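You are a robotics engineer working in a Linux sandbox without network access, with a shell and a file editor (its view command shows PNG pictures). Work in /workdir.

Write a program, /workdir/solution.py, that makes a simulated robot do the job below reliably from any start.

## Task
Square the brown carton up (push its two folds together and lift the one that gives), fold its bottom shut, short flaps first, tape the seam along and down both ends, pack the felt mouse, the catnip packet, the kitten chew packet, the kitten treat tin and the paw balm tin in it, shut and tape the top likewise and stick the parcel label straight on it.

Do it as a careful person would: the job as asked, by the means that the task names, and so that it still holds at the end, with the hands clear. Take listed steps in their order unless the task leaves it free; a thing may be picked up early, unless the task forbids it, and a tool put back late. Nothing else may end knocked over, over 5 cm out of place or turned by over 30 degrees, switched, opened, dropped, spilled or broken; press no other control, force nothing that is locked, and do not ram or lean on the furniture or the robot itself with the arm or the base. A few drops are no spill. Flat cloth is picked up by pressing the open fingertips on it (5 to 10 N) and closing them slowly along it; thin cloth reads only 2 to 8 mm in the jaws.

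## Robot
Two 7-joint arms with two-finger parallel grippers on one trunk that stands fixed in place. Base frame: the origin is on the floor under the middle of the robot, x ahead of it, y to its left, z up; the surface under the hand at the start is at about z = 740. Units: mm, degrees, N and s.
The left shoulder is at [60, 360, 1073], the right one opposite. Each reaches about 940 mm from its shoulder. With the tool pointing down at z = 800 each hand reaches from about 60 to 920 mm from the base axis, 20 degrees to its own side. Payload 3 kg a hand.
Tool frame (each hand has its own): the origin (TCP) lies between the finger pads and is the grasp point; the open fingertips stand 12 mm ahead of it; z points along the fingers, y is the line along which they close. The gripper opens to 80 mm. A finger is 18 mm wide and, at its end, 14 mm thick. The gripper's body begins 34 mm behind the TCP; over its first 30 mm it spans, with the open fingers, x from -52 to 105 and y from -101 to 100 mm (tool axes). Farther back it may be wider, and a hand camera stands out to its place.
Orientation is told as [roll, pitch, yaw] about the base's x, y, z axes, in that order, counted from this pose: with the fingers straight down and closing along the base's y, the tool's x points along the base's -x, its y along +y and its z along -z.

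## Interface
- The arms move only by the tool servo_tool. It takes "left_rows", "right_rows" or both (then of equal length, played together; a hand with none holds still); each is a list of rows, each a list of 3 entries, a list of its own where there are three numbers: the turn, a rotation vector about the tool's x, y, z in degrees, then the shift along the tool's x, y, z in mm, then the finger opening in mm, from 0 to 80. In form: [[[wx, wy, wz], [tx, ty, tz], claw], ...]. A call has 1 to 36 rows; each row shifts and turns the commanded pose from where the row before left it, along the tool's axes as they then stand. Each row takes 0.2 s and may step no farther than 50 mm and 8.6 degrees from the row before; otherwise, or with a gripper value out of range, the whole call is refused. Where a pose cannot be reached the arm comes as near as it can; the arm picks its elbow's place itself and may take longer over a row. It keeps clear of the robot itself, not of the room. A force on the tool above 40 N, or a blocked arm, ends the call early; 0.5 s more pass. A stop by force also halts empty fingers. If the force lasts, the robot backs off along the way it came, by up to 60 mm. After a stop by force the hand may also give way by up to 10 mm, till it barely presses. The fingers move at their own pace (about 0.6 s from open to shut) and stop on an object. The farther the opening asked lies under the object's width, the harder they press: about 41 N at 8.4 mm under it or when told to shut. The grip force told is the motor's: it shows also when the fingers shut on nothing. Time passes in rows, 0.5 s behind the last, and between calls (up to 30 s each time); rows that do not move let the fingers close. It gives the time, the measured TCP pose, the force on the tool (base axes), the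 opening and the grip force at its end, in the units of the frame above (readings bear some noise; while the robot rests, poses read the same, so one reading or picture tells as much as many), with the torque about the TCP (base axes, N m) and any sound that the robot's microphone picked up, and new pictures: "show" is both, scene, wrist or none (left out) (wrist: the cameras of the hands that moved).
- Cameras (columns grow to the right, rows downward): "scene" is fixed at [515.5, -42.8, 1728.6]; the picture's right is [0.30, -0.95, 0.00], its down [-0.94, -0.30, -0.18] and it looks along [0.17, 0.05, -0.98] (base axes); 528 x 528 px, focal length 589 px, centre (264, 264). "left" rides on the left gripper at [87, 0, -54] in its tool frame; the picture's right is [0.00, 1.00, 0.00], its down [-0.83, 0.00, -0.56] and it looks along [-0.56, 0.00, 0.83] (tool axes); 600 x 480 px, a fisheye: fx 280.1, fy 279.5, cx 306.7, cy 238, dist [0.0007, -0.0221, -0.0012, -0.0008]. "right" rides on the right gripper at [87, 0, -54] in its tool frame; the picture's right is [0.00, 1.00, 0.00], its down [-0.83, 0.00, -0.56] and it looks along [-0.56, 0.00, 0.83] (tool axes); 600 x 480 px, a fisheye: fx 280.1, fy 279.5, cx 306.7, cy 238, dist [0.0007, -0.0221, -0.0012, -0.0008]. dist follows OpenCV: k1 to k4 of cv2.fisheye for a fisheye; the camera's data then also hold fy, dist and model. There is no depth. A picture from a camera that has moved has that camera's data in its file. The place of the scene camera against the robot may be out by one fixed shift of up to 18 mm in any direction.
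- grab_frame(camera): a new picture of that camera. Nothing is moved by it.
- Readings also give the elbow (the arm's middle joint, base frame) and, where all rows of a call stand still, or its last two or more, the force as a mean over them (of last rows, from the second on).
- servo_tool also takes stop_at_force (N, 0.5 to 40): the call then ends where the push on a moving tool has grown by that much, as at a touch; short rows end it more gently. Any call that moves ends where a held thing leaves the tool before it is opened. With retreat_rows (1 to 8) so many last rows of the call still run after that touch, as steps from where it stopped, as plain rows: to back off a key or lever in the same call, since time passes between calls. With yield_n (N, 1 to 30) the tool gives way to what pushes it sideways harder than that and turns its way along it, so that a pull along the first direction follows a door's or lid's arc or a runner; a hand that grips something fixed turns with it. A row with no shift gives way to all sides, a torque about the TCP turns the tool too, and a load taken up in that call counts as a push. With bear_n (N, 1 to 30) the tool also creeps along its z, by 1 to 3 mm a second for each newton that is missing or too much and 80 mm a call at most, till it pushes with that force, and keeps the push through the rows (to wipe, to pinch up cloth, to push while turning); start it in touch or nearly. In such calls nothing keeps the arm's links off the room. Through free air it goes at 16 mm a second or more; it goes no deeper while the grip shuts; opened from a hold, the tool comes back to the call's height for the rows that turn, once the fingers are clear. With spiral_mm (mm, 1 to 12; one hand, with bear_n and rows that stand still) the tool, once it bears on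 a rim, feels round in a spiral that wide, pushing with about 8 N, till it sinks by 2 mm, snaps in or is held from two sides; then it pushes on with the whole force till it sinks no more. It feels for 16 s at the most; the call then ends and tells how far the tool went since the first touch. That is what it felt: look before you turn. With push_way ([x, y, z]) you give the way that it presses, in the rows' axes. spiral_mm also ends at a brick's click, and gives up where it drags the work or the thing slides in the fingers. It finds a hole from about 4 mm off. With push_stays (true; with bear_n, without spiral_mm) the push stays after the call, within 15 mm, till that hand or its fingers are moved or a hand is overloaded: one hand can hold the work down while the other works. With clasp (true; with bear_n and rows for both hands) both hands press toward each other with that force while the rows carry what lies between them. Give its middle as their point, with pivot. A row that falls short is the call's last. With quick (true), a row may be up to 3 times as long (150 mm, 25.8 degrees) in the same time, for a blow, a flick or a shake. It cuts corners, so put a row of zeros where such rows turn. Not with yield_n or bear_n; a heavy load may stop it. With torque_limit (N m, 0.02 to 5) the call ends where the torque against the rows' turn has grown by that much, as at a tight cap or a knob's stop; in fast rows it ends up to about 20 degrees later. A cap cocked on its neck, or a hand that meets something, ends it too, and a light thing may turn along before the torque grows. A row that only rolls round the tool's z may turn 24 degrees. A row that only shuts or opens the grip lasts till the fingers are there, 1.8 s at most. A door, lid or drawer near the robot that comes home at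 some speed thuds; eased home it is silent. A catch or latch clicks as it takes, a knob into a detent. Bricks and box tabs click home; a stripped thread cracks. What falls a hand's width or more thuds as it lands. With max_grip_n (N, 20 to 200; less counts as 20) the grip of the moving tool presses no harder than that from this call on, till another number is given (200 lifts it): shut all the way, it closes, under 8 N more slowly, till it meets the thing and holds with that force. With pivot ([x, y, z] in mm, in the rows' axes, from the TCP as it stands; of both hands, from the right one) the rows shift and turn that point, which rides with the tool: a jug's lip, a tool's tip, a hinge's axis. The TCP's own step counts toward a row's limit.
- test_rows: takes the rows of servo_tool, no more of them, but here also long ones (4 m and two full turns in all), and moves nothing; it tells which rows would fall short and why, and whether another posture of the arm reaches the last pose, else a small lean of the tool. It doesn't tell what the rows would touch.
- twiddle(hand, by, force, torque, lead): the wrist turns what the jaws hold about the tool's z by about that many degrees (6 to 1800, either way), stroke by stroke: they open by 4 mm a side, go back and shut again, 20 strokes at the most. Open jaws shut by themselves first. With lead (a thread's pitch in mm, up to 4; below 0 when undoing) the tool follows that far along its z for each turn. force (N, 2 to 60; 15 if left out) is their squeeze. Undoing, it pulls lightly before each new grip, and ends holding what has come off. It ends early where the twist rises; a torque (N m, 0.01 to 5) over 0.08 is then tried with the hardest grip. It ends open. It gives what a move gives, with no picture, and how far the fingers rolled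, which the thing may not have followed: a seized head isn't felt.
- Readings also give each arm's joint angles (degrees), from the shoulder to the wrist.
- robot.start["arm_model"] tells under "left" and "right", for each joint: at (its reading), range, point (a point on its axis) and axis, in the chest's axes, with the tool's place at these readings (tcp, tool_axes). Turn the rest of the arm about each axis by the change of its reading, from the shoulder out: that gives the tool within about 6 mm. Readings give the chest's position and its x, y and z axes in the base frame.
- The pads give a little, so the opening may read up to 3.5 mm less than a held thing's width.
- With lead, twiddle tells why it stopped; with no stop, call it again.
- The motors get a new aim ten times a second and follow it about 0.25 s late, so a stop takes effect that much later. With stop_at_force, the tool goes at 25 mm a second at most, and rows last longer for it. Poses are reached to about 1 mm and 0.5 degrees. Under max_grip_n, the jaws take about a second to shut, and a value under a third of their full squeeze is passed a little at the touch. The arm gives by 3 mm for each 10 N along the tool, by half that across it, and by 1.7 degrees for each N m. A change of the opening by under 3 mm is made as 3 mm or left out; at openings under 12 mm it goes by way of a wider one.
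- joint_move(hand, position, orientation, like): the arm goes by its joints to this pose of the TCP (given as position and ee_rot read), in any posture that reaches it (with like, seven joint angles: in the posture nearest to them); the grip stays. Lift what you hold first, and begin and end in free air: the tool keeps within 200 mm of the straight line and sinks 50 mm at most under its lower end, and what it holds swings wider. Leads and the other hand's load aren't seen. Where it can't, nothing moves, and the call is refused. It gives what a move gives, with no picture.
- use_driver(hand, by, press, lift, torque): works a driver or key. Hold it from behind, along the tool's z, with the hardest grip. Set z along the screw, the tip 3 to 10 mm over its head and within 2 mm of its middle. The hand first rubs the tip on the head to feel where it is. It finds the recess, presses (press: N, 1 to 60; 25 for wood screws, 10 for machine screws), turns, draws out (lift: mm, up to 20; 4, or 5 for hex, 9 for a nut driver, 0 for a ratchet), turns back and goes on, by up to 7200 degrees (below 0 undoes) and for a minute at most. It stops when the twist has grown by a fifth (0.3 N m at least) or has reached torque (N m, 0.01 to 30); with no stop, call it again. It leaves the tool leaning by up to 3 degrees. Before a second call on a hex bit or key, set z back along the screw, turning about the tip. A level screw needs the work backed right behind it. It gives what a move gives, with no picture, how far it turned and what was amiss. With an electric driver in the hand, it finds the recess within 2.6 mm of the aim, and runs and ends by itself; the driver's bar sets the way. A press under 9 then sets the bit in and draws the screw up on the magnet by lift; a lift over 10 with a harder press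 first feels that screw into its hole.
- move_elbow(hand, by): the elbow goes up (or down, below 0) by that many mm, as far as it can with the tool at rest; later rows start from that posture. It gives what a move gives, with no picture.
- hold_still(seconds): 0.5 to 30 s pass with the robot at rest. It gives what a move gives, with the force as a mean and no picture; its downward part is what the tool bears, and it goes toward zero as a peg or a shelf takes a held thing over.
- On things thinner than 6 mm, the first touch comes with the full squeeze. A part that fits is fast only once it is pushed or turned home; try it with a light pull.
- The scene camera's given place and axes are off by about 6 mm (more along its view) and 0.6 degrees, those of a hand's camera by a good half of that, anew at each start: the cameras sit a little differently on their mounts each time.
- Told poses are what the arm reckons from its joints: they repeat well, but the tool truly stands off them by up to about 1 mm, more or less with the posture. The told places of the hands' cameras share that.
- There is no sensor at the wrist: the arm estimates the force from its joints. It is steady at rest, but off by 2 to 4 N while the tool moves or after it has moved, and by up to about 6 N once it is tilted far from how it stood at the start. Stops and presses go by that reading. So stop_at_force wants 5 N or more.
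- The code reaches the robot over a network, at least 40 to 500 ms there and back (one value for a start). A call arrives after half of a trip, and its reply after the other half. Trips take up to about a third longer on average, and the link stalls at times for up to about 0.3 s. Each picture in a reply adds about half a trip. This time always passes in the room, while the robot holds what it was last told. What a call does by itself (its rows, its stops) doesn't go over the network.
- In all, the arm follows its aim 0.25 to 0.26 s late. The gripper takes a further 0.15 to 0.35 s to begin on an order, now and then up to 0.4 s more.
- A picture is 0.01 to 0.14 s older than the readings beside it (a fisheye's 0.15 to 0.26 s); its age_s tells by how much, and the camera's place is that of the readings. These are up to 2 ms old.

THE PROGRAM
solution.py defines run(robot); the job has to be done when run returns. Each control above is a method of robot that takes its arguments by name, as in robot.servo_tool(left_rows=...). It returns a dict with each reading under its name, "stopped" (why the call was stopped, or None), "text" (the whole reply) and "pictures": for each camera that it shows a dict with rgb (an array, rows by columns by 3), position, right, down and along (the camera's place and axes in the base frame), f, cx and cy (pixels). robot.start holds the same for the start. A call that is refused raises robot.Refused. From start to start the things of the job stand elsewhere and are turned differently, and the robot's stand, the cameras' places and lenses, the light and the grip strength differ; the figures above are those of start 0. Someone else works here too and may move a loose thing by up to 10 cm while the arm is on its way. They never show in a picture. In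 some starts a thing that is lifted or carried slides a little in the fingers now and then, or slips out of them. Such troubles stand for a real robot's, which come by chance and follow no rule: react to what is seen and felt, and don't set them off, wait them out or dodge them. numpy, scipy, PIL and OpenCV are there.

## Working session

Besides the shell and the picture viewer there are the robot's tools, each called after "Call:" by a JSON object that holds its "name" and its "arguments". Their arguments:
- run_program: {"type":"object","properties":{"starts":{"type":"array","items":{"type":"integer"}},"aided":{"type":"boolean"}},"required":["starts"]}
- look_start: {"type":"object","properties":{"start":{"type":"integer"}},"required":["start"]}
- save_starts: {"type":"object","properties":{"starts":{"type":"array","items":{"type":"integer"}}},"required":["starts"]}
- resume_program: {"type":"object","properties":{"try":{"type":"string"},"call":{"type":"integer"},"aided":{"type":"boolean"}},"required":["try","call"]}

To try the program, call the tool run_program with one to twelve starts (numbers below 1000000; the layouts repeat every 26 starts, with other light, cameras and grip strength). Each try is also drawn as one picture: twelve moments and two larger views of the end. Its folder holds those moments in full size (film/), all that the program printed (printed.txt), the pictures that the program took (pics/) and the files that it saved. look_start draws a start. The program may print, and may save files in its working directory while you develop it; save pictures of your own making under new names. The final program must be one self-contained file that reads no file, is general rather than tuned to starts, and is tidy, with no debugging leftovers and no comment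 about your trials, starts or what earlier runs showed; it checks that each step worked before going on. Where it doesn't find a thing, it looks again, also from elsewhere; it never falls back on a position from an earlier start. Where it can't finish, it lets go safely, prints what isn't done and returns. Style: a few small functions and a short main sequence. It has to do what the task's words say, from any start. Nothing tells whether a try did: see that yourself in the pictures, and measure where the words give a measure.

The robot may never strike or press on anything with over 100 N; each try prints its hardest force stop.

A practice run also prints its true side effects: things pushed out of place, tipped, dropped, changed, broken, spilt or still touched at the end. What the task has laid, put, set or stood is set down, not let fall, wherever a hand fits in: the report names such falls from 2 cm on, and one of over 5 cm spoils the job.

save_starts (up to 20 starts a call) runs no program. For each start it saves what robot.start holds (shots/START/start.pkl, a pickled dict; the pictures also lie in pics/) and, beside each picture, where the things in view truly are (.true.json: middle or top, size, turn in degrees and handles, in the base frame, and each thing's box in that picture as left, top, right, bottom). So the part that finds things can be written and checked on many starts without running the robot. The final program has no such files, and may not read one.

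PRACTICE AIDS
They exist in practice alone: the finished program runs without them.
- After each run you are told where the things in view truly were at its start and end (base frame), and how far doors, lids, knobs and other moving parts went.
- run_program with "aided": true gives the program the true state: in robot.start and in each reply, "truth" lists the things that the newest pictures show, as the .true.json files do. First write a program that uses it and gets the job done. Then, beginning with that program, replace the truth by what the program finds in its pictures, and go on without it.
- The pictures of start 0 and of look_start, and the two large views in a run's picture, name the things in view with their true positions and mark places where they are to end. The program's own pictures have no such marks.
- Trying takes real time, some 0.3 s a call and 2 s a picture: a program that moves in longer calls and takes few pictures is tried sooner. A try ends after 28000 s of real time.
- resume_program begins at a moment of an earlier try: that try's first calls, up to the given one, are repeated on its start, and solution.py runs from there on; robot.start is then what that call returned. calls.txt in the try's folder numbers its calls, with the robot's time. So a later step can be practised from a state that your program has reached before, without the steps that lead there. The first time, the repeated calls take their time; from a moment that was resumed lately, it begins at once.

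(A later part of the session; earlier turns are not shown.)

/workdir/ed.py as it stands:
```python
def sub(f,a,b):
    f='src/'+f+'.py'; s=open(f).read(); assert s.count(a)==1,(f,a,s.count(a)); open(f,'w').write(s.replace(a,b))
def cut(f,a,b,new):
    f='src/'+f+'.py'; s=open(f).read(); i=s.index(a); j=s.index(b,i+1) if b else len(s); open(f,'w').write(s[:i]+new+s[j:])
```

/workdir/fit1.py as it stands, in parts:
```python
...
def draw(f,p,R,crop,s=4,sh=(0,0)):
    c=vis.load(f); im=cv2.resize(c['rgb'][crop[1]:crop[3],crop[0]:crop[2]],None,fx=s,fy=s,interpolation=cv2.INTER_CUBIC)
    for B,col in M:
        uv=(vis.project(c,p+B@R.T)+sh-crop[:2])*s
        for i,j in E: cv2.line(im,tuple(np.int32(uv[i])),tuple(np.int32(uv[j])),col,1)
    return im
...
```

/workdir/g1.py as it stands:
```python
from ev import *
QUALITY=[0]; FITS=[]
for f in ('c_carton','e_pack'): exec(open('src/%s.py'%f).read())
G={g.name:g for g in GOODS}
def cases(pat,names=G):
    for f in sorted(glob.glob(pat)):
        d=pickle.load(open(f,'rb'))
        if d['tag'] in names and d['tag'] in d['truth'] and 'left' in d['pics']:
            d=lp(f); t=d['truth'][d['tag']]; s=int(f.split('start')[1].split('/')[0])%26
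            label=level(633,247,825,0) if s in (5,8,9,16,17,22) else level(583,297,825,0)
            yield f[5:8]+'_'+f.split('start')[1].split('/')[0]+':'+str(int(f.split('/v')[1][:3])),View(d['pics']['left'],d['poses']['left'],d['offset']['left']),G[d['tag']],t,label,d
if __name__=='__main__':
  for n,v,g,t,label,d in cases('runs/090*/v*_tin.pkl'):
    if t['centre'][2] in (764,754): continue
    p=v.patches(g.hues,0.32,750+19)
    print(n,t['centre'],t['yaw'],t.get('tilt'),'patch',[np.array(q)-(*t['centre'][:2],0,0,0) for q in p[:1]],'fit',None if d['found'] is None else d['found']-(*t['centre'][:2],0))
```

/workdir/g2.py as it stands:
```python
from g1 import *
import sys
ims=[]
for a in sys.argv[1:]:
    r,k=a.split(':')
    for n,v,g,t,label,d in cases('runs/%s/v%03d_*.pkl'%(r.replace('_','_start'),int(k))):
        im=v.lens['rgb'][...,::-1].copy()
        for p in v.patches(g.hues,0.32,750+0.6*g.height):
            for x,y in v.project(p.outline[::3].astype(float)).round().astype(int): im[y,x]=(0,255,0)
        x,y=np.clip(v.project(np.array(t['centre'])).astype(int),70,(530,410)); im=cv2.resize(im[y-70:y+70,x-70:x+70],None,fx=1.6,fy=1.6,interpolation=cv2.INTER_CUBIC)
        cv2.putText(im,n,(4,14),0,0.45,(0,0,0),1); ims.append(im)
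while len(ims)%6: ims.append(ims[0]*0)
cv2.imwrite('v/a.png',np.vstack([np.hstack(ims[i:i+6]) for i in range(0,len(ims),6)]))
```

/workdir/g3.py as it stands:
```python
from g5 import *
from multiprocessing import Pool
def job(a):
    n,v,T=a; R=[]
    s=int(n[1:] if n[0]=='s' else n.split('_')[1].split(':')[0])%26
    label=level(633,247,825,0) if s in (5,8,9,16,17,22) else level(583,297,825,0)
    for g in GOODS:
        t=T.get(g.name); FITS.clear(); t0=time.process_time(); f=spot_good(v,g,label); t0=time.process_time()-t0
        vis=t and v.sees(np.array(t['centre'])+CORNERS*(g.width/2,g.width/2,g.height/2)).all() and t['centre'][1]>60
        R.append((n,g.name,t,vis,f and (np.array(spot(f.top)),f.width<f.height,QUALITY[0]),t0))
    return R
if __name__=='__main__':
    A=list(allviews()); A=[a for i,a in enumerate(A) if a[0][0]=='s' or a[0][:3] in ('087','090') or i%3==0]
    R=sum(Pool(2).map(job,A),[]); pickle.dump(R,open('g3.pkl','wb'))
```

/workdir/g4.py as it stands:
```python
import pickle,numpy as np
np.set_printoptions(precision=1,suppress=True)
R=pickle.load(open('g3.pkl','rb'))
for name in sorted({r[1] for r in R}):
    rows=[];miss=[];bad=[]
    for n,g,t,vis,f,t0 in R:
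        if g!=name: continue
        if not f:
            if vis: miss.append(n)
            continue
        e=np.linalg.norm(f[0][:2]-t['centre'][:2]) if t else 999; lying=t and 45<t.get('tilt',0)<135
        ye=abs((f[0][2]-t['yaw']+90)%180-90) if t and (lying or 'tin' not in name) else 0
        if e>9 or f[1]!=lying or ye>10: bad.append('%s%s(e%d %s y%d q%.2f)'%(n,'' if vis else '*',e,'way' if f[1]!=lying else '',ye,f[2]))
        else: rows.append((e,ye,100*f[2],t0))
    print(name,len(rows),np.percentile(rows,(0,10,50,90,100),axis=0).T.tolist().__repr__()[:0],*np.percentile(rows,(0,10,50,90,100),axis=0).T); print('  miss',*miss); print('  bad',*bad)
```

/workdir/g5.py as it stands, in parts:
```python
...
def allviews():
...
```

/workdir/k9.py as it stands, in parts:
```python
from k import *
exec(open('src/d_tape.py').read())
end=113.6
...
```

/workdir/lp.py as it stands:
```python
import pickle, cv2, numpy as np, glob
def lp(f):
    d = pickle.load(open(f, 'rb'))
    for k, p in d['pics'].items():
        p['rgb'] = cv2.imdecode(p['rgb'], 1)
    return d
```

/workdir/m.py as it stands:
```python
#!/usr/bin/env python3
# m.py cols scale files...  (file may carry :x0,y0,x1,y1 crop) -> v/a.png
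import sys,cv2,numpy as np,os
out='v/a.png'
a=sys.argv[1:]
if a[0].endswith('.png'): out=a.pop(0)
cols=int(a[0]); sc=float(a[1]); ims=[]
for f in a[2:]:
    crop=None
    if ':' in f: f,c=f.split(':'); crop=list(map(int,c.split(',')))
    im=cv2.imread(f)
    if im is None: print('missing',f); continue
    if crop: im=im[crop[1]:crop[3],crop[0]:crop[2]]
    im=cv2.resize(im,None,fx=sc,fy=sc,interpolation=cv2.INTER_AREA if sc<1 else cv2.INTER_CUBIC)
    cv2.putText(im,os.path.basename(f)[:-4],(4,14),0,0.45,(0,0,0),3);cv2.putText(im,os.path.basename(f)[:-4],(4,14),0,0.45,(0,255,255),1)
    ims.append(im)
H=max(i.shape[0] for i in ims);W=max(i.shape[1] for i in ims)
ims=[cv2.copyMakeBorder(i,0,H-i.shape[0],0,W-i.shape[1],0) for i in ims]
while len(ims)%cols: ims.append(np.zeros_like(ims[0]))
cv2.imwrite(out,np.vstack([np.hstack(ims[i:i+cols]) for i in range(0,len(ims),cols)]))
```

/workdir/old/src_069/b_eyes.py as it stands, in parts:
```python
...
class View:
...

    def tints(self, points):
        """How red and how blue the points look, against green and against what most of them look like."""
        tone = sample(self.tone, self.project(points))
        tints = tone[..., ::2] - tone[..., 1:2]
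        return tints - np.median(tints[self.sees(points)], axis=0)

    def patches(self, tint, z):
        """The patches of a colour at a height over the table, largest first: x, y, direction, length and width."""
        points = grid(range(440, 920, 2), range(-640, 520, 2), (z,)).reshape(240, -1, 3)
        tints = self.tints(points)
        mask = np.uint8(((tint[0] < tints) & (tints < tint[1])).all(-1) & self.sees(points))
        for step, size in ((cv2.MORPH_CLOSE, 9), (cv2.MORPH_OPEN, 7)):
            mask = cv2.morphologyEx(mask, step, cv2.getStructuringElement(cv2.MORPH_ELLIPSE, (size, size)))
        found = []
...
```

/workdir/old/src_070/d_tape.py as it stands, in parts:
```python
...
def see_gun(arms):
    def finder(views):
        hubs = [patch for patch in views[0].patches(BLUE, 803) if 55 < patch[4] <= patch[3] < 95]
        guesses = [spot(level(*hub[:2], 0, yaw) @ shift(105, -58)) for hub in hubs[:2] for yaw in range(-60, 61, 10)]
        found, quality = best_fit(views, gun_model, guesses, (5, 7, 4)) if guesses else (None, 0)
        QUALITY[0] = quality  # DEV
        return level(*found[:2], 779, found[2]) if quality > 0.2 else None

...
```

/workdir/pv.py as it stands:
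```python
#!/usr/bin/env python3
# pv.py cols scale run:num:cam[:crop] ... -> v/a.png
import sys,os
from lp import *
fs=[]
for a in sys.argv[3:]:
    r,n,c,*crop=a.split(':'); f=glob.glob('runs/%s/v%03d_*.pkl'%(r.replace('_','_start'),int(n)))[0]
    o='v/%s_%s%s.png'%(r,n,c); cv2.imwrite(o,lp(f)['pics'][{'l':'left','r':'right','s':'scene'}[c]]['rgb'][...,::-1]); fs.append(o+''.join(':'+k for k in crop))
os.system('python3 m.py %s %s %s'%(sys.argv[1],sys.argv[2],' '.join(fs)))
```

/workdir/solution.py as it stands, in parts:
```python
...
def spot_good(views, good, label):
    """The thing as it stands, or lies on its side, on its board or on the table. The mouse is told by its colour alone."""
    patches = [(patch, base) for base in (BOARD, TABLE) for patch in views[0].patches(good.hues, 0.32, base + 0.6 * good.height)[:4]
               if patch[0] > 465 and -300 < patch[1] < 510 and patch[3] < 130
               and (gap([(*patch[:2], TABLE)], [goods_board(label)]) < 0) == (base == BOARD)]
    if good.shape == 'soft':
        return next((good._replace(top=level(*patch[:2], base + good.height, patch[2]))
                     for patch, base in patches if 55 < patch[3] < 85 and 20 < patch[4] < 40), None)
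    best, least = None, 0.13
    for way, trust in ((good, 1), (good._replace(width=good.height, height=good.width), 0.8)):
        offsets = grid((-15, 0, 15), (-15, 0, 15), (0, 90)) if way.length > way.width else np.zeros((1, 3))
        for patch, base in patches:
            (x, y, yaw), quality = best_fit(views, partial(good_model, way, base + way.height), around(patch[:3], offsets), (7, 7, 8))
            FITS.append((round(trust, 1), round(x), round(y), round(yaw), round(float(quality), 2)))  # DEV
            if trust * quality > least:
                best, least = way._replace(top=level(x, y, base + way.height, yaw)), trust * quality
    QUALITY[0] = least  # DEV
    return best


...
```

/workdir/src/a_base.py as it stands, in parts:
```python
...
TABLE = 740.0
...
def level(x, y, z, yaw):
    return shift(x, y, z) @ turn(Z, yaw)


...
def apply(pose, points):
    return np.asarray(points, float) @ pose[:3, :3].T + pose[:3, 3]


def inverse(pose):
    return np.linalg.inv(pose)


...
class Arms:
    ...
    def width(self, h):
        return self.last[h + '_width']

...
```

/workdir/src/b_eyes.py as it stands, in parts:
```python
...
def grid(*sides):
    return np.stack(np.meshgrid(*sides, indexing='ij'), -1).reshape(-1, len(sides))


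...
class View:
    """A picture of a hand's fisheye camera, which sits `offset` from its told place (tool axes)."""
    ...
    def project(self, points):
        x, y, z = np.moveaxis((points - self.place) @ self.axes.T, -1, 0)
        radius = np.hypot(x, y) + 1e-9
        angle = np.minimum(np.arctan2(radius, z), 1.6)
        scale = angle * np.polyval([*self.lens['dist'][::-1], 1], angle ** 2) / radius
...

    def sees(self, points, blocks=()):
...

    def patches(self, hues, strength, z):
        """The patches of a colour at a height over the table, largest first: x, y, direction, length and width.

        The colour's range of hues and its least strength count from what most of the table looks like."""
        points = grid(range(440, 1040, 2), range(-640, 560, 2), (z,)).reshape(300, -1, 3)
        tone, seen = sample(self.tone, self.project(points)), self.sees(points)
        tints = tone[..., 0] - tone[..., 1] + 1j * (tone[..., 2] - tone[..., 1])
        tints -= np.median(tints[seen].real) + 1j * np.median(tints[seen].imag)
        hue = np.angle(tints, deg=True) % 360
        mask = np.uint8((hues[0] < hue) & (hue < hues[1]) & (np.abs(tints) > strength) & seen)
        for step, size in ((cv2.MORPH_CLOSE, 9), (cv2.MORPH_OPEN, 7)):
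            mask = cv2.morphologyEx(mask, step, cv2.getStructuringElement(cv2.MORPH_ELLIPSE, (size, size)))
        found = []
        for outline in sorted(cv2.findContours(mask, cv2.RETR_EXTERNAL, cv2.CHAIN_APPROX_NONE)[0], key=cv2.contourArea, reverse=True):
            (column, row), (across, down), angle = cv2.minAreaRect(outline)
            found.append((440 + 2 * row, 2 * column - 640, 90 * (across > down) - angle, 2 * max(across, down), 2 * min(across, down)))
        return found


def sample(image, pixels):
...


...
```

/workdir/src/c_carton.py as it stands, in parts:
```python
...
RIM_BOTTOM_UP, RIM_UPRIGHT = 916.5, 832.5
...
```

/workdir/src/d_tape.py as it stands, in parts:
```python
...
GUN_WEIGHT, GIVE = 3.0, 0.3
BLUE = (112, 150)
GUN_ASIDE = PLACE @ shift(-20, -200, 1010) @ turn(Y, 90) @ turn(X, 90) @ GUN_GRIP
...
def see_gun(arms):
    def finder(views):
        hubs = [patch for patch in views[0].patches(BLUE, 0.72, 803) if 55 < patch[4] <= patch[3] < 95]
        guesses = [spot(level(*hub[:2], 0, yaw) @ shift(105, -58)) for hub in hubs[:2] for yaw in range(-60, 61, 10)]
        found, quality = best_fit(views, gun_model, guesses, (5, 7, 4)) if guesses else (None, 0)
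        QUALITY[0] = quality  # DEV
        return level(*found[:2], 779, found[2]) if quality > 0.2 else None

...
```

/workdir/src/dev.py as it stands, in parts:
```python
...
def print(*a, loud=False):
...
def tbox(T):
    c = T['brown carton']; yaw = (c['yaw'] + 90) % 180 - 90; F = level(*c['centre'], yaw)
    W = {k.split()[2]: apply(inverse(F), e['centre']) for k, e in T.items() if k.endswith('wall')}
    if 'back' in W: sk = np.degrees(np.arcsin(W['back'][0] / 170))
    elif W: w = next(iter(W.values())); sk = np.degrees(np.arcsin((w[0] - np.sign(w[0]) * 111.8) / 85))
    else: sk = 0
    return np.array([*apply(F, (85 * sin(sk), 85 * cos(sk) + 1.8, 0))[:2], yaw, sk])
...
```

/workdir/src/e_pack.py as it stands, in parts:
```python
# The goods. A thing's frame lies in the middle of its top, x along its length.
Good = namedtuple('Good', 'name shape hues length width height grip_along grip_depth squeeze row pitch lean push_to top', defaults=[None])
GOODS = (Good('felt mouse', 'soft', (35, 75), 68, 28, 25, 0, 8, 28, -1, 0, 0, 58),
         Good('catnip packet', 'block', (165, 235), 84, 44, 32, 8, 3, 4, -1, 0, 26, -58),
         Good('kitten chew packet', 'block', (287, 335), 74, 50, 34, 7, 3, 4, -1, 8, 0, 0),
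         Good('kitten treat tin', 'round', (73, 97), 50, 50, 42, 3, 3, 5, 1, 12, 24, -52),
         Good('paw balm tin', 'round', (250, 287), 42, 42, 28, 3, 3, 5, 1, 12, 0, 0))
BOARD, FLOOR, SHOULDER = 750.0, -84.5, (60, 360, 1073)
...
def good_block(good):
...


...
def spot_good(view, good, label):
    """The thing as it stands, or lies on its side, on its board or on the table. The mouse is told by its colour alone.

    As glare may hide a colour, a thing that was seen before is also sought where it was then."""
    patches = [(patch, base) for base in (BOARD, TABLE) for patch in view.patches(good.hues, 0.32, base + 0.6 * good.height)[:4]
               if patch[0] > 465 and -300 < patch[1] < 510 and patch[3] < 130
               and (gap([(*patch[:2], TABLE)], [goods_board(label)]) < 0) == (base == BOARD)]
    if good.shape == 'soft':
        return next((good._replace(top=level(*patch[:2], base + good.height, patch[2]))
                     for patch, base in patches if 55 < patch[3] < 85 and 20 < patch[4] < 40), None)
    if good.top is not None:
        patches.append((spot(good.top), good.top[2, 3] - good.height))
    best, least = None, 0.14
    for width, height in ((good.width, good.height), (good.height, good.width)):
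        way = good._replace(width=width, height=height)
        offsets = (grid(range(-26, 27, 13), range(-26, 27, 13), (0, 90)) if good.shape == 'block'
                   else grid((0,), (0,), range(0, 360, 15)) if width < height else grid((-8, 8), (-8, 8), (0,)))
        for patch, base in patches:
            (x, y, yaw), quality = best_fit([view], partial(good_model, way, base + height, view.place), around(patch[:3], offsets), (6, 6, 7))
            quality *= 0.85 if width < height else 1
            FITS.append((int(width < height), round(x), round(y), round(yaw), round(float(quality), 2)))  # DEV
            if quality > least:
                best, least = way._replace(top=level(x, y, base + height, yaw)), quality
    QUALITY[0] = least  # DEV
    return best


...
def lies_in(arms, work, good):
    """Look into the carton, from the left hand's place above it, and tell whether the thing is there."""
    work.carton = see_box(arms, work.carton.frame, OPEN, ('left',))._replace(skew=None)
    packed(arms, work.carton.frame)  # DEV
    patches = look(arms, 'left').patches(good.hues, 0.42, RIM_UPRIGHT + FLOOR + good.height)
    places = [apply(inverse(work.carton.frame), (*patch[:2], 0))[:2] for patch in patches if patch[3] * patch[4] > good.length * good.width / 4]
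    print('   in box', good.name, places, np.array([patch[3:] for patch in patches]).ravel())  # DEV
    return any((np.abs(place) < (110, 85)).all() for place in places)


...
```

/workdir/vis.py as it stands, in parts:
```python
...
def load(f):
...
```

```bash
cd /workdir && sed -i "s/^    rows=\[\];miss/    rows=[(0,0,30,0)];miss/; s/if e>9 or/if e>(9 if n[0]!='s' else 12)+25*('mouse' in name) or/" g4.py && python3 g4.py | cut -c1-1500
```

```text
catnip packet 101  [ 0.   0.6  2.1  6.9 10. ] [0.  0.1 0.5 1.6 4.4] [15.5 22.1 26.5 30.1 32.2] [0.  0.6 0.6 1.3 2. ]
  miss s5 s16
  bad s6(e18  y4 q0.17) s9(e14  y2 q0.23) s25(e28  y84 q0.18) s156(e23  y1 q0.20) 082_49:4*(e52  y4 q0.24)
felt mouse 78  [ 0.  15.  18.5 22.  28.1] [0.  0.  0.  2.7 4.8] [ 0.  14.  14.5 18.3 30. ] [0. 0. 0. 0. 0.]
  miss s5 s16
  bad 080_49:24(e17  y16 q0.15)
kitten chew packet 107  [ 0.   0.4  1.4  4.5 10.2] [0.  0.1 0.4 1.3 5.3] [15.4 20.3 24.9 31.6 35.3] [0.  0.6 1.1 1.7 2.8]
  miss 077_45:24 079_49:25 080_49:16 081_49:16 087_49:22 087_49:23 087_49:30 087_50:31 087_52:22
  bad s5(e170  y1 q0.19) s7(e34 way y8 q0.16) s9(e35 way y1 q0.17) s10(e28  y1 q0.24) s13(e55 way y0 q0.20) s15(e9  y89 q0.19) s16(e59 way y53 q0.19) s17(e46  y89 q0.20) s22(e8  y86 q0.17) s24(e42  y0 q0.17) s52(e11  y81 q0.19) s312(e27  y0 q0.21) 077_44:39*(e61  y25 q0.15) 077_46:41*(e411  y69 q0.23) 077_48:44*(e371  y70 q0.16) 078_45:19(e76  y86 q0.18) 078_45:25*(e999 way y0 q0.25) 078_45:29*(e999 way y0 q0.39) 079_49:30(e38  y84 q0.16) 079_51:24(e21  y0 q0.25) 080_49:11(e31  y4 q0.17) 080_49:21(e35  y82 q0.17) 082_49:12*(e463 way y8 q0.20) 087_29:59*(e999 way y0 q0.19) 087_29:65*(e999 way y0 q0.21) 087_29:71*(e999 way y0 q0.21) 087_46:32(e16  y89 q0.19) 087_46:47*(e426 way y6 q0.17) 087_49:32(e24  y3 q0.21) 087_50:40(e22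  y4 q0.20) 087_52:34*(e378  y75 q0.21) 087_52:39*(e344 way y57 q0.24) 089_46:1*(e999 way y0 q0.22) 090_46:1*(e384 way y46 q0.18) 090_46:3*(e999 way y0 q0.21) 090_46:5*(e999 way y0 q0.19) 090_46:7*(e999 way y0 q0.18) 090_46:9*(e999 way y0 q0.21) 090_46:10*(e999 way y0 q0.18) 090_46:11*(e999 way y0 q0.20) 090_46:19*(e386 way y46 q0.19) 090_46:21*(e999 way y0 q0.16) 090_46:22*(e999 way y0 q0.15) 090_46:25*(e386 way y45 q0.18) 090_46:27*(e999 way y0 q0.32) 090_46:30*(e999 way y0 q0.20) 090_46:33*(e389 way y45 q0.18) 090_46:35*(e999 way y0 q0.22) 090_46:36*(e999 way y0 q0.16) 090_46:37*(e999 way y0 q0.18) 090_46:38*(e999 way y0 q0.18) 090_46:39*(e999 way y0 q0.18) 090_46:40*(e999 way y0 q0.16) 090_46:41*(e999 way y0 q0.19) 090_46:42*(e999 way y0 q0.16) 090_46:4
kitten treat tin 157  [ 0.   0.7  1.9  5.4 11.7] [0. 0. 0. 0. 0.] [15.2 18.9 23.7 27.9 31.5] [0.  0.3 0.3 0.5 0.9]
  miss s5 s16 s23 s104 s182 s312 077_29:22 077_46:22 087_29:26 087_42:24 087_49:23 087_52:23
  bad s19(e16 way y0 q0.16) s22(e12  y0 q0.19) s130(e22  y0 q0.19) s208(e12 way y0 q0.17) 077_43:38*(e695 way y0 q0.14) 077_45:29(e18  y0 q0.24) 077_48:49*(e682 way y0 q0.15) 078_45:25*(e999 way y0 q0.25) 079_29:31(e19  y0 q0.23) 079_31:22(e32 way y0 q0.20) 087_29:38(e20  y0 q0.25) 087_42:41*(e685 way y0 q0.14) 087_46:24(e8 way y0 q0.14) 087_46:49*(e10  y0 q0.17) 087_46:55*(e9  y0 q0.19) 087_46:67*(e10  y0 q0.18) 087_52:31(e17  y0 q0.23)
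paw balm tin 242  [0.  0.5 1.7 3.1 5.4] [0.  0.  0.  0.9 6.5] [14.2 15.4 18.2 25.6 30. ] [0.  0.3 0.3 0.3 0.6]
  miss s1 s2 s3 s5 s6 s7 s8 s9 s10 s11 s12 s13 s14 s15 s16 s17 s18 s19 s20 s21 s22 s23 s24 s25 s26 s52 s78 s156 s182 s208 s234 s260 s286 s312 077_44:46 077_47:33 077_47:40 077_47:45 077_47:50 087_46:47 087_46:50 087_46:56 087_46:60 087_46:65 087_46:68 087_49:32 087_50:40
  bad s130(e15  y0 q0.15) 078_45:25*(e999 way y0 q0.16) 079_51:29(e4 way y0 q0.18)
```

```bash
cd /workdir && cat > g6.py <<'E'
from g5 import *
import sys
g=next(g for g in GOODS if sys.argv[1] in g.name); ims=[]
R={(r[0],r[1]):r for r in pickle.load(open('g3.pkl','rb'))}
for n,v,T in allviews():
    if n in sys.argv[2:]:
        im=v.lens['rgb'][...,::-1].copy(); r=R.get((n,g.name)); f=r and r[4]
        c=(*f[0][:2],767) if f else T[g.name]['centre']
        if f:
            w=g._replace(width=g.height,height=g.width) if f[1] else g
            draw(v,partial(good_model,w,750+w.height,v.place),f[0],im=im,sc=1.0)
        x,y=np.clip(v.project(np.array(c)).astype(int),70,(530,410)); im=cv2.resize(im[y-70:y+70,x-70:x+70],None,fx=1.5,fy=1.5,interpolation=cv2.INTER_CUBIC)
        cv2.putText(im,n,(4,14),0,0.45,(0,0,0),1); ims.append(im)
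while len(ims)%6: ims.append(ims[0]*0)
cv2.imwrite('v/a.png',np.vstack([np.hstack(ims[i:i+6]) for i in range(0,len(ims),6)]))
E
python3 g6.py chew 077_45:24 079_49:25 080_49:16 087_49:22 087_49:30 087_52:22 s5 s7 s10 s13 s17 s24 077_46:41 078_45:19 078_45:25 078_45:29 079_49:30 079_51:24 087_29:65 087_46:32 087_52:39 090_46:27 090_46:3 087_52:34
```

```text
(no output)
```

View /workdir/v/a.png

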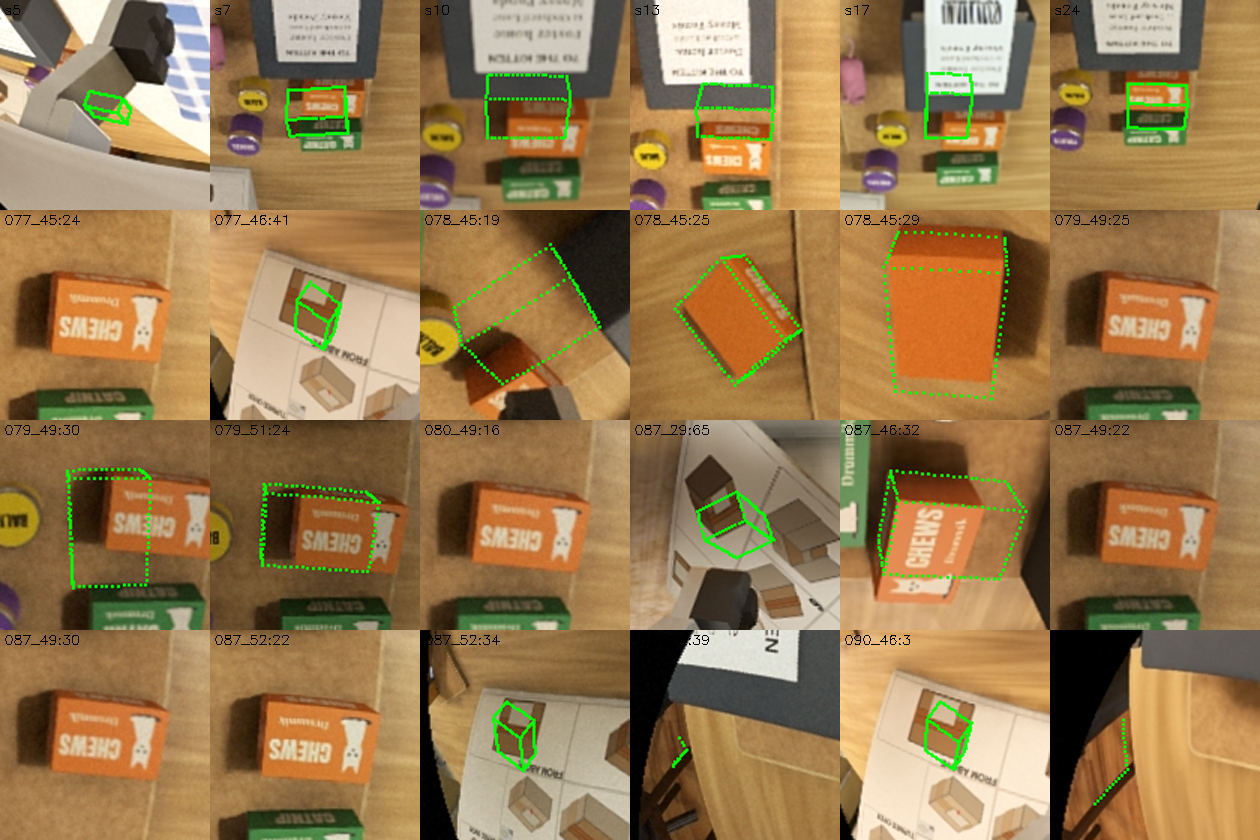

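```bash
cd /workdir && cat > g7.py <<'E'
from g5 import *
rng=np.random.default_rng(0)
D={g:[] for g in list(G)+['bg']}
for n,v,T in allviews():
    P=grid(range(440,1040,6),range(-640,560,6),(750,)); P=P[v.sees(P)]
    tint=lambda P:(lambda t:np.stack([t[:,0]-t[:,1],t[:,2]-t[:,1],t[:,0]],1))(sample(v.tone,v.project(P)))
    t0=np.median(tint(P),0)
    Q=P[(P[:,0]>520)&(P[:,0]<950)&(P[:,1]>-300)&(P[:,1]<430)]
    if all(g in T for g in G):
        for g in G: Q=Q[np.linalg.norm(Q[:,:2]-T[g]['centre'][:2],axis=1)>75]
        if len(Q)>300: D['bg'].append((tint(Q)-t0)[rng.choice(len(Q),300)])
    for g in GOODS:
        t=T.get(g.name)
        if t and t['centre'][1]>100 and not t.get('tilt',0)>5:
            k=0.33 if g.shape!='soft' else 0.15
            P=apply(level(*t['centre'],t['yaw']),grid(np.linspace(-k,k,7)*g.width,np.linspace(-k,k,7)*g.width,(g.height/2*(g.shape!='soft'),)))
            if v.sees(P).all(): D[g.name].append(tint(P)-t0)
im=np.full((800,1300,3),255,np.uint8)
for g,col in zip(['bg']+list(G),((120,120,120),(200,100,255),(0,160,0),(0,100,255),(160,0,120),(0,190,190))):
    a=np.vstack(D[g]); x=(450+a[:,0]*450).astype(int).clip(0,899); y=(380-a[:,1]*300).astype(int).clip(0,799); im[y,x]=col
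    if g=='bg': im[y,(x+650).clip(900,1299)]=0
for k in np.arange(-1.2,1.21,0.2):
    cv2.putText(im,'%.1f'%k,(int(440+k*450),795),0,0.35,(0,0,0)); cv2.putText(im,'%.1f'%k,(0,int(383-k*300)),0,0.35,(0,0,0))
    im[int(380-k*300),::6]=(255,0,0)
    if abs(k)<1: im[::6,int(450+k*450)]=(255,0,0)
    if abs(k)<.45: im[::6,int(1100+k*450)]=(255,0,0)
cv2.imwrite('v/a.png',im)
E
python3 g7.py
```

```text
(no output)
```

View /workdir/v/a.png

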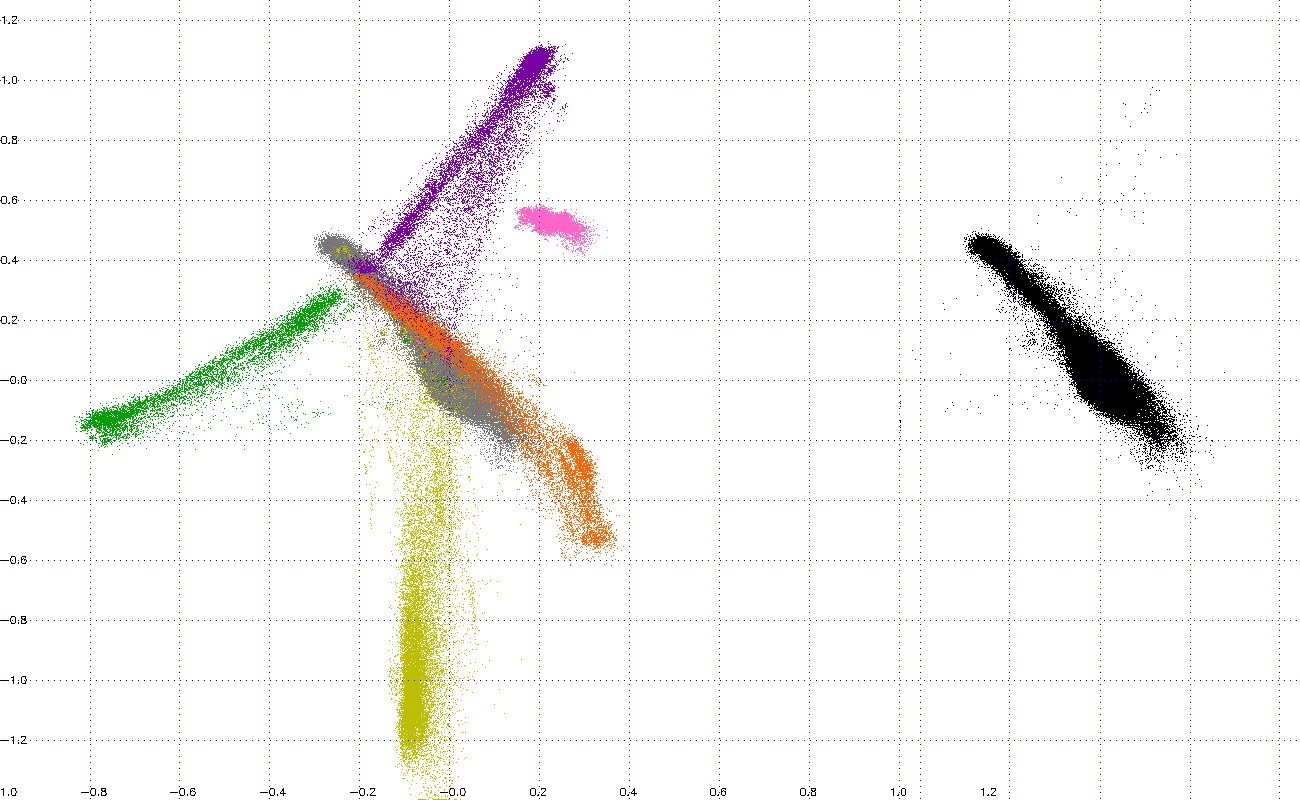

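```bash
cd /workdir && cat > e1.py <<'E'
from ed import *
cut('b_eyes','    def patches(self','        for step, size in','''    def tints(self, points):
        return sample(self.tone, self.project(points)) @ ((1, 0), (-1, -1), (0, 1))

    def shows(self, colour, points):
        """A colour is the least and the most of red and of blue over green, counted from what most of the table looks like."""
        table = grid(range(440, 1040, 12), range(-640, 560, 12), (TABLE,))
        tints = self.tints(points) - np.median(self.tints(table)[self.sees(table)], axis=0)
        return ((colour[0] < tints) & (tints < colour[1])).all(-1) & self.sees(points)

    def patches(self, colour, z):
        """The patches of a colour at a height over the table, largest first: x, y, direction, length and width."""
        mask = np.uint8(self.shows(colour, grid(range(440, 1040, 2), range(-640, 560, 2), (z,)).reshape(300, -1, 3)))
''')
sub('d_tape','BLUE = (112, 150)','BLUE = ((-2, 0.6), (-0.36, 2))')
sub('d_tape','patches(BLUE, 0.72, 803)','patches(BLUE, 803)')
sub('e_pack',"name shape hues length","name shape colour length")
sub('e_pack',"""GOODS = (Good('felt mouse', 'soft', (35, 75),""","""PINK, GREEN, ORANGE = ((0.12, 0.25), (0.6, 0.65)), ((-2, -0.5), (-0.34, 0.2)), ((0.175, -1), (0.6, 0.12))
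PURPLE, YELLOW = ((-0.08, 0.6), (0.35, 2)), ((-0.3, -2), (0.11, -0.36))
GOODS = (Good('felt mouse', 'soft', PINK,""")
for a,b in (('(165, 235)','GREEN'),('(287, 335)','ORANGE'),('(73, 97)','PURPLE'),('(250, 287)','YELLOW')): sub('e_pack',a,b)
sub('e_pack','view.patches(good.hues, 0.32, base','view.patches(good.colour, base')
sub('e_pack','patches(good.hues, 0.42, RIM','patches(good.colour, RIM')
sub('e_pack','''            quality *= 0.85 if width < height else 1
''','''            way = way._replace(top=level(x, y, base + height, yaw))
            middle, half = good_block(way)
            share = view.shows(good.colour, apply(middle, half * grid(*[np.linspace(-0.7, 0.7, 5)] * 3))).mean()
            quality *= np.interp(share, (0.1, 0.5), (0.6, 1)) * (0.85 if width < height else 1)
''')
sub('e_pack','best, least = way._replace(top=level(x, y, base + height, yaw)), quality','best, least = way, quality')
sub('e_pack','best, least = None, 0.14','best, least = None, 0.12')
sub('e_pack','round(float(quality), 2)))','round(float(quality), 2), round(float(share), 1)))')
sub('e_pack','range(-26, 27, 13), range(-26, 27, 13)','(-15, 0, 15), (-15, 0, 15)')
E
python3 e1.py; sed -i 's/g.hues,0.32,/g.colour,/' g1.py g2.py; sed -i 's/QUALITY\[0\]),t0/QUALITY[0],max(FITS,key=lambda f:f[4])[5] if FITS else 0),t0/' g3.py;  sed -i "s/q%.2f)'/q%.2f s%.1f)'/; s/ye,f\[2\]))/ye,f[2],f[3]))/; s/100\*f\[2\],t0/100*f[2],f[3]/; s/(0,0,30,0)/(0,0,30,1)/" g4.py; export OMP_NUM_THREADS=1; time python3 g3.py; python3 g4.py | cut -c1-1800
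```

```text
catnip packet 102  [ 0.   0.6  2.   7.  10.2] [0.  0.1 0.4 1.7 3. ] [13.4 21.  26.5 30.1 32.5] [0.4 0.7 0.7 0.8 1. ]
  miss s5 s16
  bad s6(e17  y3 q0.17 s0.7) s9(e12  y2 q0.23 s0.7) s22(e18  y0 q0.20 s0.6) s25(e20  y1 q0.18 s0.6) 080_49:3*(e22  y2 q0.14 s0.4) 081_49:3*(e25  y1 q0.17 s0.4) 082_49:4*(e52  y6 q0.18 s0.2)
felt mouse 76  [ 0.  15.  18.8 22.  28.1] [0.  0.  0.  2.7 5.6] [ 0.  12.  13.5 17.8 30. ] [0. 0. 0. 0. 1.]
  miss s5 s16 080_49:6
  bad 080_49:24(e17  y16 q0.15 s0.0)
kitten chew packet 125  [ 0.   0.4  1.3  4.3 10.3] [0.  0.1 0.4 1.5 7.3] [14.5 19.1 24.7 31.2 35.2] [0.4 0.5 0.6 0.6 1. ]
  miss
  bad s5(e222 way y38 q0.13 s0.7) s7(e14  y85 q0.17 s0.6) s8(e21  y0 q0.17 s0.5) s15(e9  y89 q0.17 s0.4) s16(e32 way y52 q0.19 s0.6) s17(e11  y84 q0.17 s0.5) s22(e7  y86 q0.17 s0.5) s24(e8  y86 q0.16 s0.5) s52(e12  y82 q0.19 s0.5) 077_29:34*(e482  y17 q0.17 s0.2) 077_43:38*(e455  y89 q0.17 s0.2) 077_46:41*(e407  y71 q0.17 s0.3) 077_46:48*(e409  y87 q0.19 s0.2) 077_46:53*(e410  y73 q0.15 s0.3) 077_46:58*(e409  y88 q0.14 s0.2) 078_45:15*(e536  y81 q0.12 s0.2) 078_45:19(e21  y7 q0.16 s0.7) 078_45:25*(e999 way y0 q0.25 s1.0) 078_45:29*(e999 way y0 q0.39 s1.0) 078_45:35*(e421  y80 q0.14 s0.3) 078_45:39*(e442 way y74 q0.12 s0.2) 078_45:49*(e492 way y14 q0.14 s0.1) 079_42:27*(e397 way y53 q0.13 s0.3) 079_42:39*(e376  y70 q0.16 s0.3) 079_44:25(e21  y0 q0.25 s0.5) 079_50:33*(e344  y62 q0.13 s0.1) 080_49:3*(e28  y1 q0.15 s0.4) 080_49:24*(e14  y28 q0.15 s0.5) 081_49:3*(e31  y8 q0.15 s0.4) 087_29:50*(e468  y36 q0.16 s0.3) 087_29:54*(e999 way y0 q0.12 s0.1) 087_29:55*(e999 way y0 q0.13 s0.1) 087_29:56*(e999 way y0 q0.15 s0.2) 087_29:57*(e999 way y0 q0.16 s0.3) 087_29:58*(e999 way y0 q0.17 s0.2) 087_29:63*(e999 way y0 q0.16 s0.2) 087_29:64*(e999 way y0 q0.13 s0.1) 087_29:65*(e999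 way y0 q0.14 s0.2) 087_29:69*(e999 way y0 q0.16 s0.2) 087_29:70*(e999 way y0 q0.13 s0.1) 087_29:71*(e999 way y0 q0.14 s0.1) 087_29:74*(e420  y51 q0.17 s0.3) 087_29:75*(e999 way y0 q0.12 s0.2) 087_29:77*(e999 way y0 q0.17 s0.3) 087_46:39*(e405  y71 q0.19 s0.3) 087_46:44*(e437 way y11 q0.12 s0.2) 087_46:47*(e414  y9 q0.13 s0.3) 087_46:48*(e386 way y51 q0.13 s0.2) 087_46:59*(e406  y71 q0.18 s0.3) 087_46:65*(e416  y8 q0.14 s0.3) 087_46:66*(e387 way y50 q0.13 s0.2) 087_49:31*(e28  y5 q0.14 s0.4) 087_50:45*(e335  y50 q0.16 s0.2) 087_50:46*(e339  y43 q0.14 s0.2) 087_50:49*(e337  y55 q0.15 s0.2) 087_52:38*(e378  y41
kitten treat tin 149  [0.  0.6 1.7 4.9 9.6] [0. 0. 0. 0. 0.] [12.9 18.5 23.7 27.7 31.7] [0.1 0.4 0.6 0.6 1. ]
  miss s5 s16 s23 s104 s312 077_29:22 077_44:22 077_46:22 077_47:21 077_48:30 087_29:26 087_42:24 087_46:24 087_49:23 087_50:31 087_52:23
  bad s0(e16  y0 q0.20 s0.6) s2(e16 way y0 q0.16 s0.6) s6(e27  y0 q0.19 s0.5) s8(e12  y0 q0.15 s0.5) s10(e25  y0 q0.20 s0.5) s15(e16  y0 q0.18 s0.6) s19(e17 way y0 q0.17 s0.6) s25(e25  y0 q0.20 s0.5) s52(e22  y0 q0.22 s0.6) s130(e22  y0 q0.19 s0.5) s182(e9 way y0 q0.14 s0.6) s208(e15 way y0 q0.17 s0.6) s260(e15  y0 q0.16 s0.5) 077_45:29(e18  y0 q0.16 s0.2) 078_45:25*(e999 way y0 q0.25 s0.6) 079_31:22(e15 way y0 q0.17 s0.4) 087_46:49*(e9  y0 q0.12 s0.2) 087_46:67*(e10  y0 q0.13 s0.2)
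paw balm tin 255  [0.  0.6 1.6 3.5 9.8] [0.  0.  0.  0.6 6.7] [12.2 14.5 17.6 25.4 30. ] [0.3 0.5 0.8 0.9 1. ]
  miss s2 s3 s5 s6 s8 s13 s16 s17 s18 s19 s20 s22 s23 s26 s208 s286 077_48:30 087_46:47 087_46:50 087_46:53 087_46:56 087_46:59 087_46:60 087_46:65 087_46:68 087_49:32 087_50:40
  bad s9(e6 way y0 q0.13 s0.7) s14(e14  y0 q0.12 s0.3) s78(e8 way y0 q0.13 s0.8) s130(e15  y0 q0.13 s0.4) s156(e4 way y0 q0.12 s0.7) 077_47:40(e10 way y0 q0.13 s0.6) 077_47:45(e10 way y0 q0.13 s0.7) 077_47:50(e11 way y0 q0.13 s0.7) 078_45:25*(e999 way y0 q0.16 s0.8) 079_51:29(e4 way y0 q0.17 s0.8)
real	2m50.019s
user	5m16.468s
sys	0m3.530s
```

```bash
cd /workdir && python3 g6.py treat 077_29:22 077_44:22 087_29:26 087_46:24 087_49:23 s23 s0 s10 077_45:29 079_31:22 087_46:49 s52; cp v/a.png v/b.png; python3 g6.py balm 077_48:30 087_46:47 087_46:50 077_47:40 079_51:29 s2;  python3 -c "
import cv2,numpy as np
cv2.imwrite('v/a.png',np.vstack([cv2.imread('v/b.png'),cv2.imread('v/a.png')]))"
```

```text
(no output)
```

View /workdir/v/a.png

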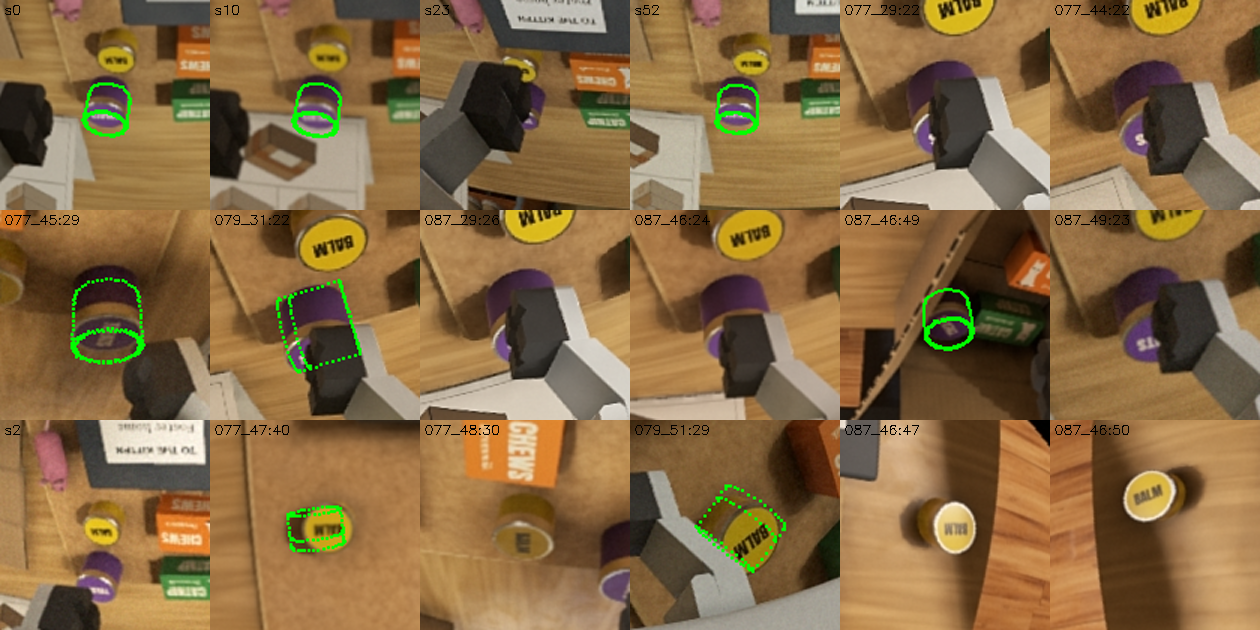

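```bash
cd /workdir && cat > e1.py <<'E'
from ed import *
sub('e_pack','(0.11, -0.36)','(0.08, -0.26)')
E
python3 e1.py; cat > g8.py <<'E'
from g1 import *
exec(open('src/d_tape.py').read())
from collections import defaultdict
S=defaultdict(list)
for f in sorted(sum([glob.glob('runs/%s*/v*_carton.pkl'%r) for r in ('077','078','079','08?','09?')],[])):
    d=pickle.load(open(f,'rb'))
    if list(d['pics'])!=['left'] or d['found'] is None or len(d['found'])<8 or max(d['found'][4:])>20 or not 975<d['poses']['left'][2,3]<990 or 'brown carton' not in d['truth'] or d['truth']['brown carton']['centre'][2]>800: continue
    d=lp(f); v=View(d['pics']['left'],d['poses']['left'],d['offset']['left']); box=level(*d['found'][:2],RIM_UPRIGHT,d['found'][2])
    n=f[5:8]+'_'+f.split('start')[1].split('/')[0]+':'+str(int(f.split('/v')[1][:3]))
    if abs(d['poses']['left'][:3,0]@box[:3,1])<0.9: continue
    for g in GOODS:
        t=d['truth'].get(g.name); 
        if t and t['centre'][2]>900: continue
        ins=bool(t) and (np.abs(apply(inverse(box),t['centre'])[:2])<(110,85)).all()
        a=max([p[3]*p[4]/g.length/g.width for p in v.patches(g.colour,RIM_UPRIGHT+FLOOR+g.height) if (np.abs(apply(inverse(box),(*p[:2],0))[:2])<(110,85)).all()]+[0])
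        S[g.name,ins].append((round(a,2),n))
for k in sorted(S): r=sorted(S[k]); print(k,len(r),r[:5] if k[1] else r[-5:], r[len(r)//2][0])
H=[]
for f in sorted(glob.glob('runs/0[78]*/v*_gun.pkl'))[::3]:
    d=lp(f); v=View(d['pics']['right'],d['poses']['right'],d['offset']['right']); H.append(([p[3:] for p in v.patches(BLUE,803) if 55<p[4]<=p[3]<95]+[(0,0)])[0])
print(len(H),np.percentile(H,(0,2,50,100),axis=0))
E
python3 g8.py
```

```text
('catnip packet', np.False_) 73 [(0, '087_49:25'), (0, '087_50:32'), (0, '087_50:33'), (0, '087_52:24'), (0, '087_52:25')] 0
('catnip packet', np.True_) 150 [(0.41, '078_45:51'), (0.8, '078_45:40'), (0.8, '078_45:41'), (0.81, '078_45:47'), (0.84, '078_45:44')] 1.08
('felt mouse', np.False_) 25 [(0, '081_49:1'), (0, '081_49:13'), (0, '081_49:6'), (0, '082_49:1'), (0, '082_49:9')] 0
('felt mouse', np.True_) 196 [(0.76, '087_42:44'), (0.77, '087_42:40'), (0.78, '087_52:36'), (0.8, '087_42:39'), (0.83, '077_45:34')] 0.96
('kitten chew packet', np.False_) 116 [(0.82, '082_49:9'), (1.04, '077_45:23'), (1.19, '078_45:16'), (1.47, '077_48:27'), (1.5, '078_45:20')] 0.08
('kitten chew packet', np.True_) 109 [(0.78, '079_31:36'), (0.79, '079_31:40'), (0.79, '079_31:41'), (0.82, '079_31:42'), (0.86, '079_31:39')] 1.35
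('kitten treat tin', np.False_) 164 [(0, '087_52:25'), (0, '087_52:28'), (0, '087_52:29'), (0, '087_52:32'), (0, '087_52:33')] 0
('kitten treat tin', np.True_) 63 [(0.16, '087_42:43'), (0.23, '087_42:44'), (0.29, '087_42:40'), (0.31, '084_51:39'), (0.35, '084_51:40')] 0.46
('paw balm tin', np.False_) 216 [(1.91, '087_49:39'), (2.03, '087_49:29'), (2.16, '079_50:35'), (2.47, '077_44:40'), (9.7, '087_50:47')] 0
('paw balm tin', np.True_) 13 [(0.09, '078_45:51'), (0.44, '079_31:42'), (0.51, '089_46:4'), (0.54, '077_45:39'), (0.54, '087_52:41')] 0.57
63 [[68.  66. ]
 [68.  67.9]
 [70.  68. ]
 [72.  70.7]]
```

```bash
cd /workdir && python3 pv.py 3 0.7 087_50:47:l 087_49:39:l 078_45:20:l 087_42:43:l 078_45:51:l 087_52:41:l
```

```text
(no output)
```

View /workdir/v/a.png

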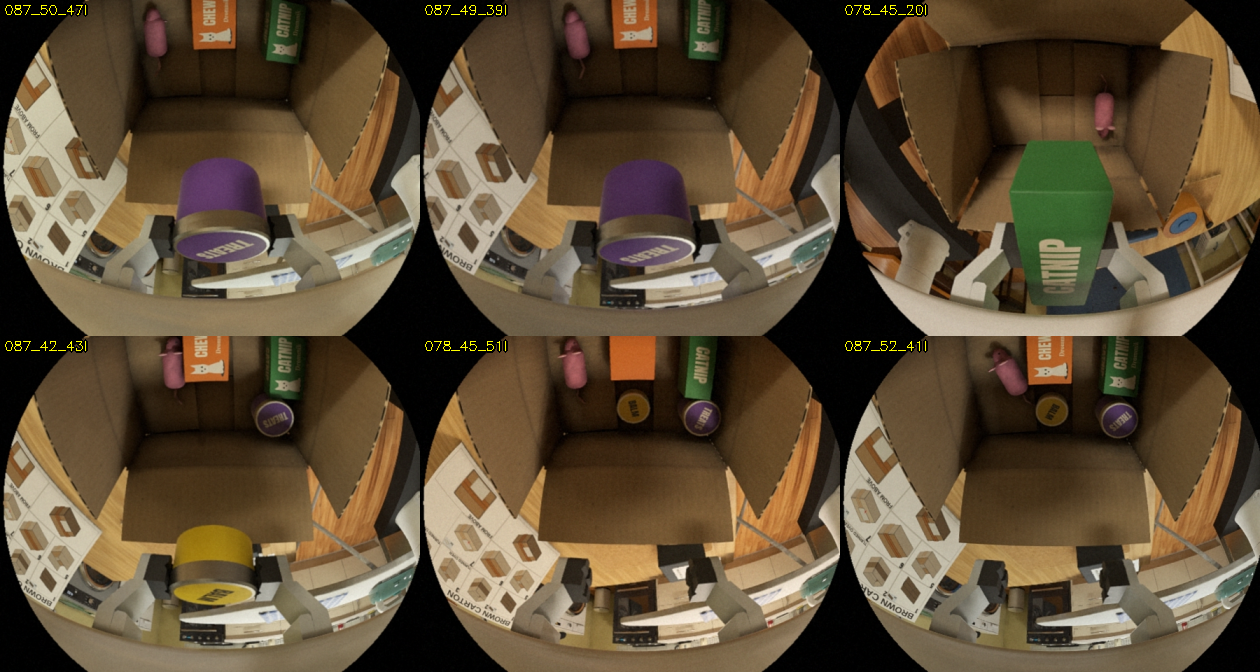

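```bash
cd /workdir && cat > g8.py <<'E'
from g1 import *
def boxviews():
  for f in sorted(sum([glob.glob('runs/%s*/v*_carton.pkl'%r) for r in ('07[3-9]','08?','09?','1??')],[])):
    d=pickle.load(open(f,'rb'))
    if list(d['pics'])!=['left'] or d['found'] is None or len(d['found'])<8 or max(d['found'][4:])>20 or not 975<d['poses']['left'][2,3]<990 or 'brown carton' not in d['truth'] or d['truth']['brown carton']['centre'][2]>800: continue
    if any(d['truth'].get(g,{'centre':(0,0,0)})['centre'][2]>900 for g in G): continue
    d=lp(f); v=View(d['pics']['left'],d['poses']['left'],d['offset']['left']); box=level(*d['found'][:2],RIM_UPRIGHT,d['found'][2])
    n=f[5:8]+'_'+f.split('start')[1].split('/')[0]+':'+str(int(f.split('/v')[1][:3]))
    if abs(d['poses']['left'][:3,0]@box[:3,1])>0.9: yield n,v,box,{k:t for k,t in d['truth'].items() if k in G and (np.abs(apply(inverse(box),t['centre'])[:2])<(110,85)).all()}
if __name__=='__main__':
  D={g:[] for g in list(G)+['bg']}; M=[]
  for n,v,box,T in boxviews():
    P=apply(box,grid(range(-110,111,4),range(-85,86,4),(FLOOR+30,))); P=P[v.sees(P)]; t0=np.median(v.tints(P),0); M.append(t0)
    for k,t in T.items():
        P=P[np.linalg.norm(P[:,:2]-t['centre'][:2],axis=1)>G[k].length/2+22]
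        Q=apply(level(*t['centre'],t['yaw']),grid(*[np.linspace(-.3,.3,13)*G[k].width]*2,(G[k].height/2*(G[k].shape!='soft'),))); D[k].append((v.tints(Q)-t0)[v.sees(Q)])
    D['bg'].append(v.tints(P)-t0)
  print(len(M),np.percentile(M,(0,50,100),axis=0)*100)
  exec(open('g7.py').read().split("im=np.full")[1].join(["im=np.full",""]))
E
python3 g8.py
```

```text
162 [[ 22.3 -58. ]
 [ 31.1 -43.9]
 [ 39.1 -36.1]]
```

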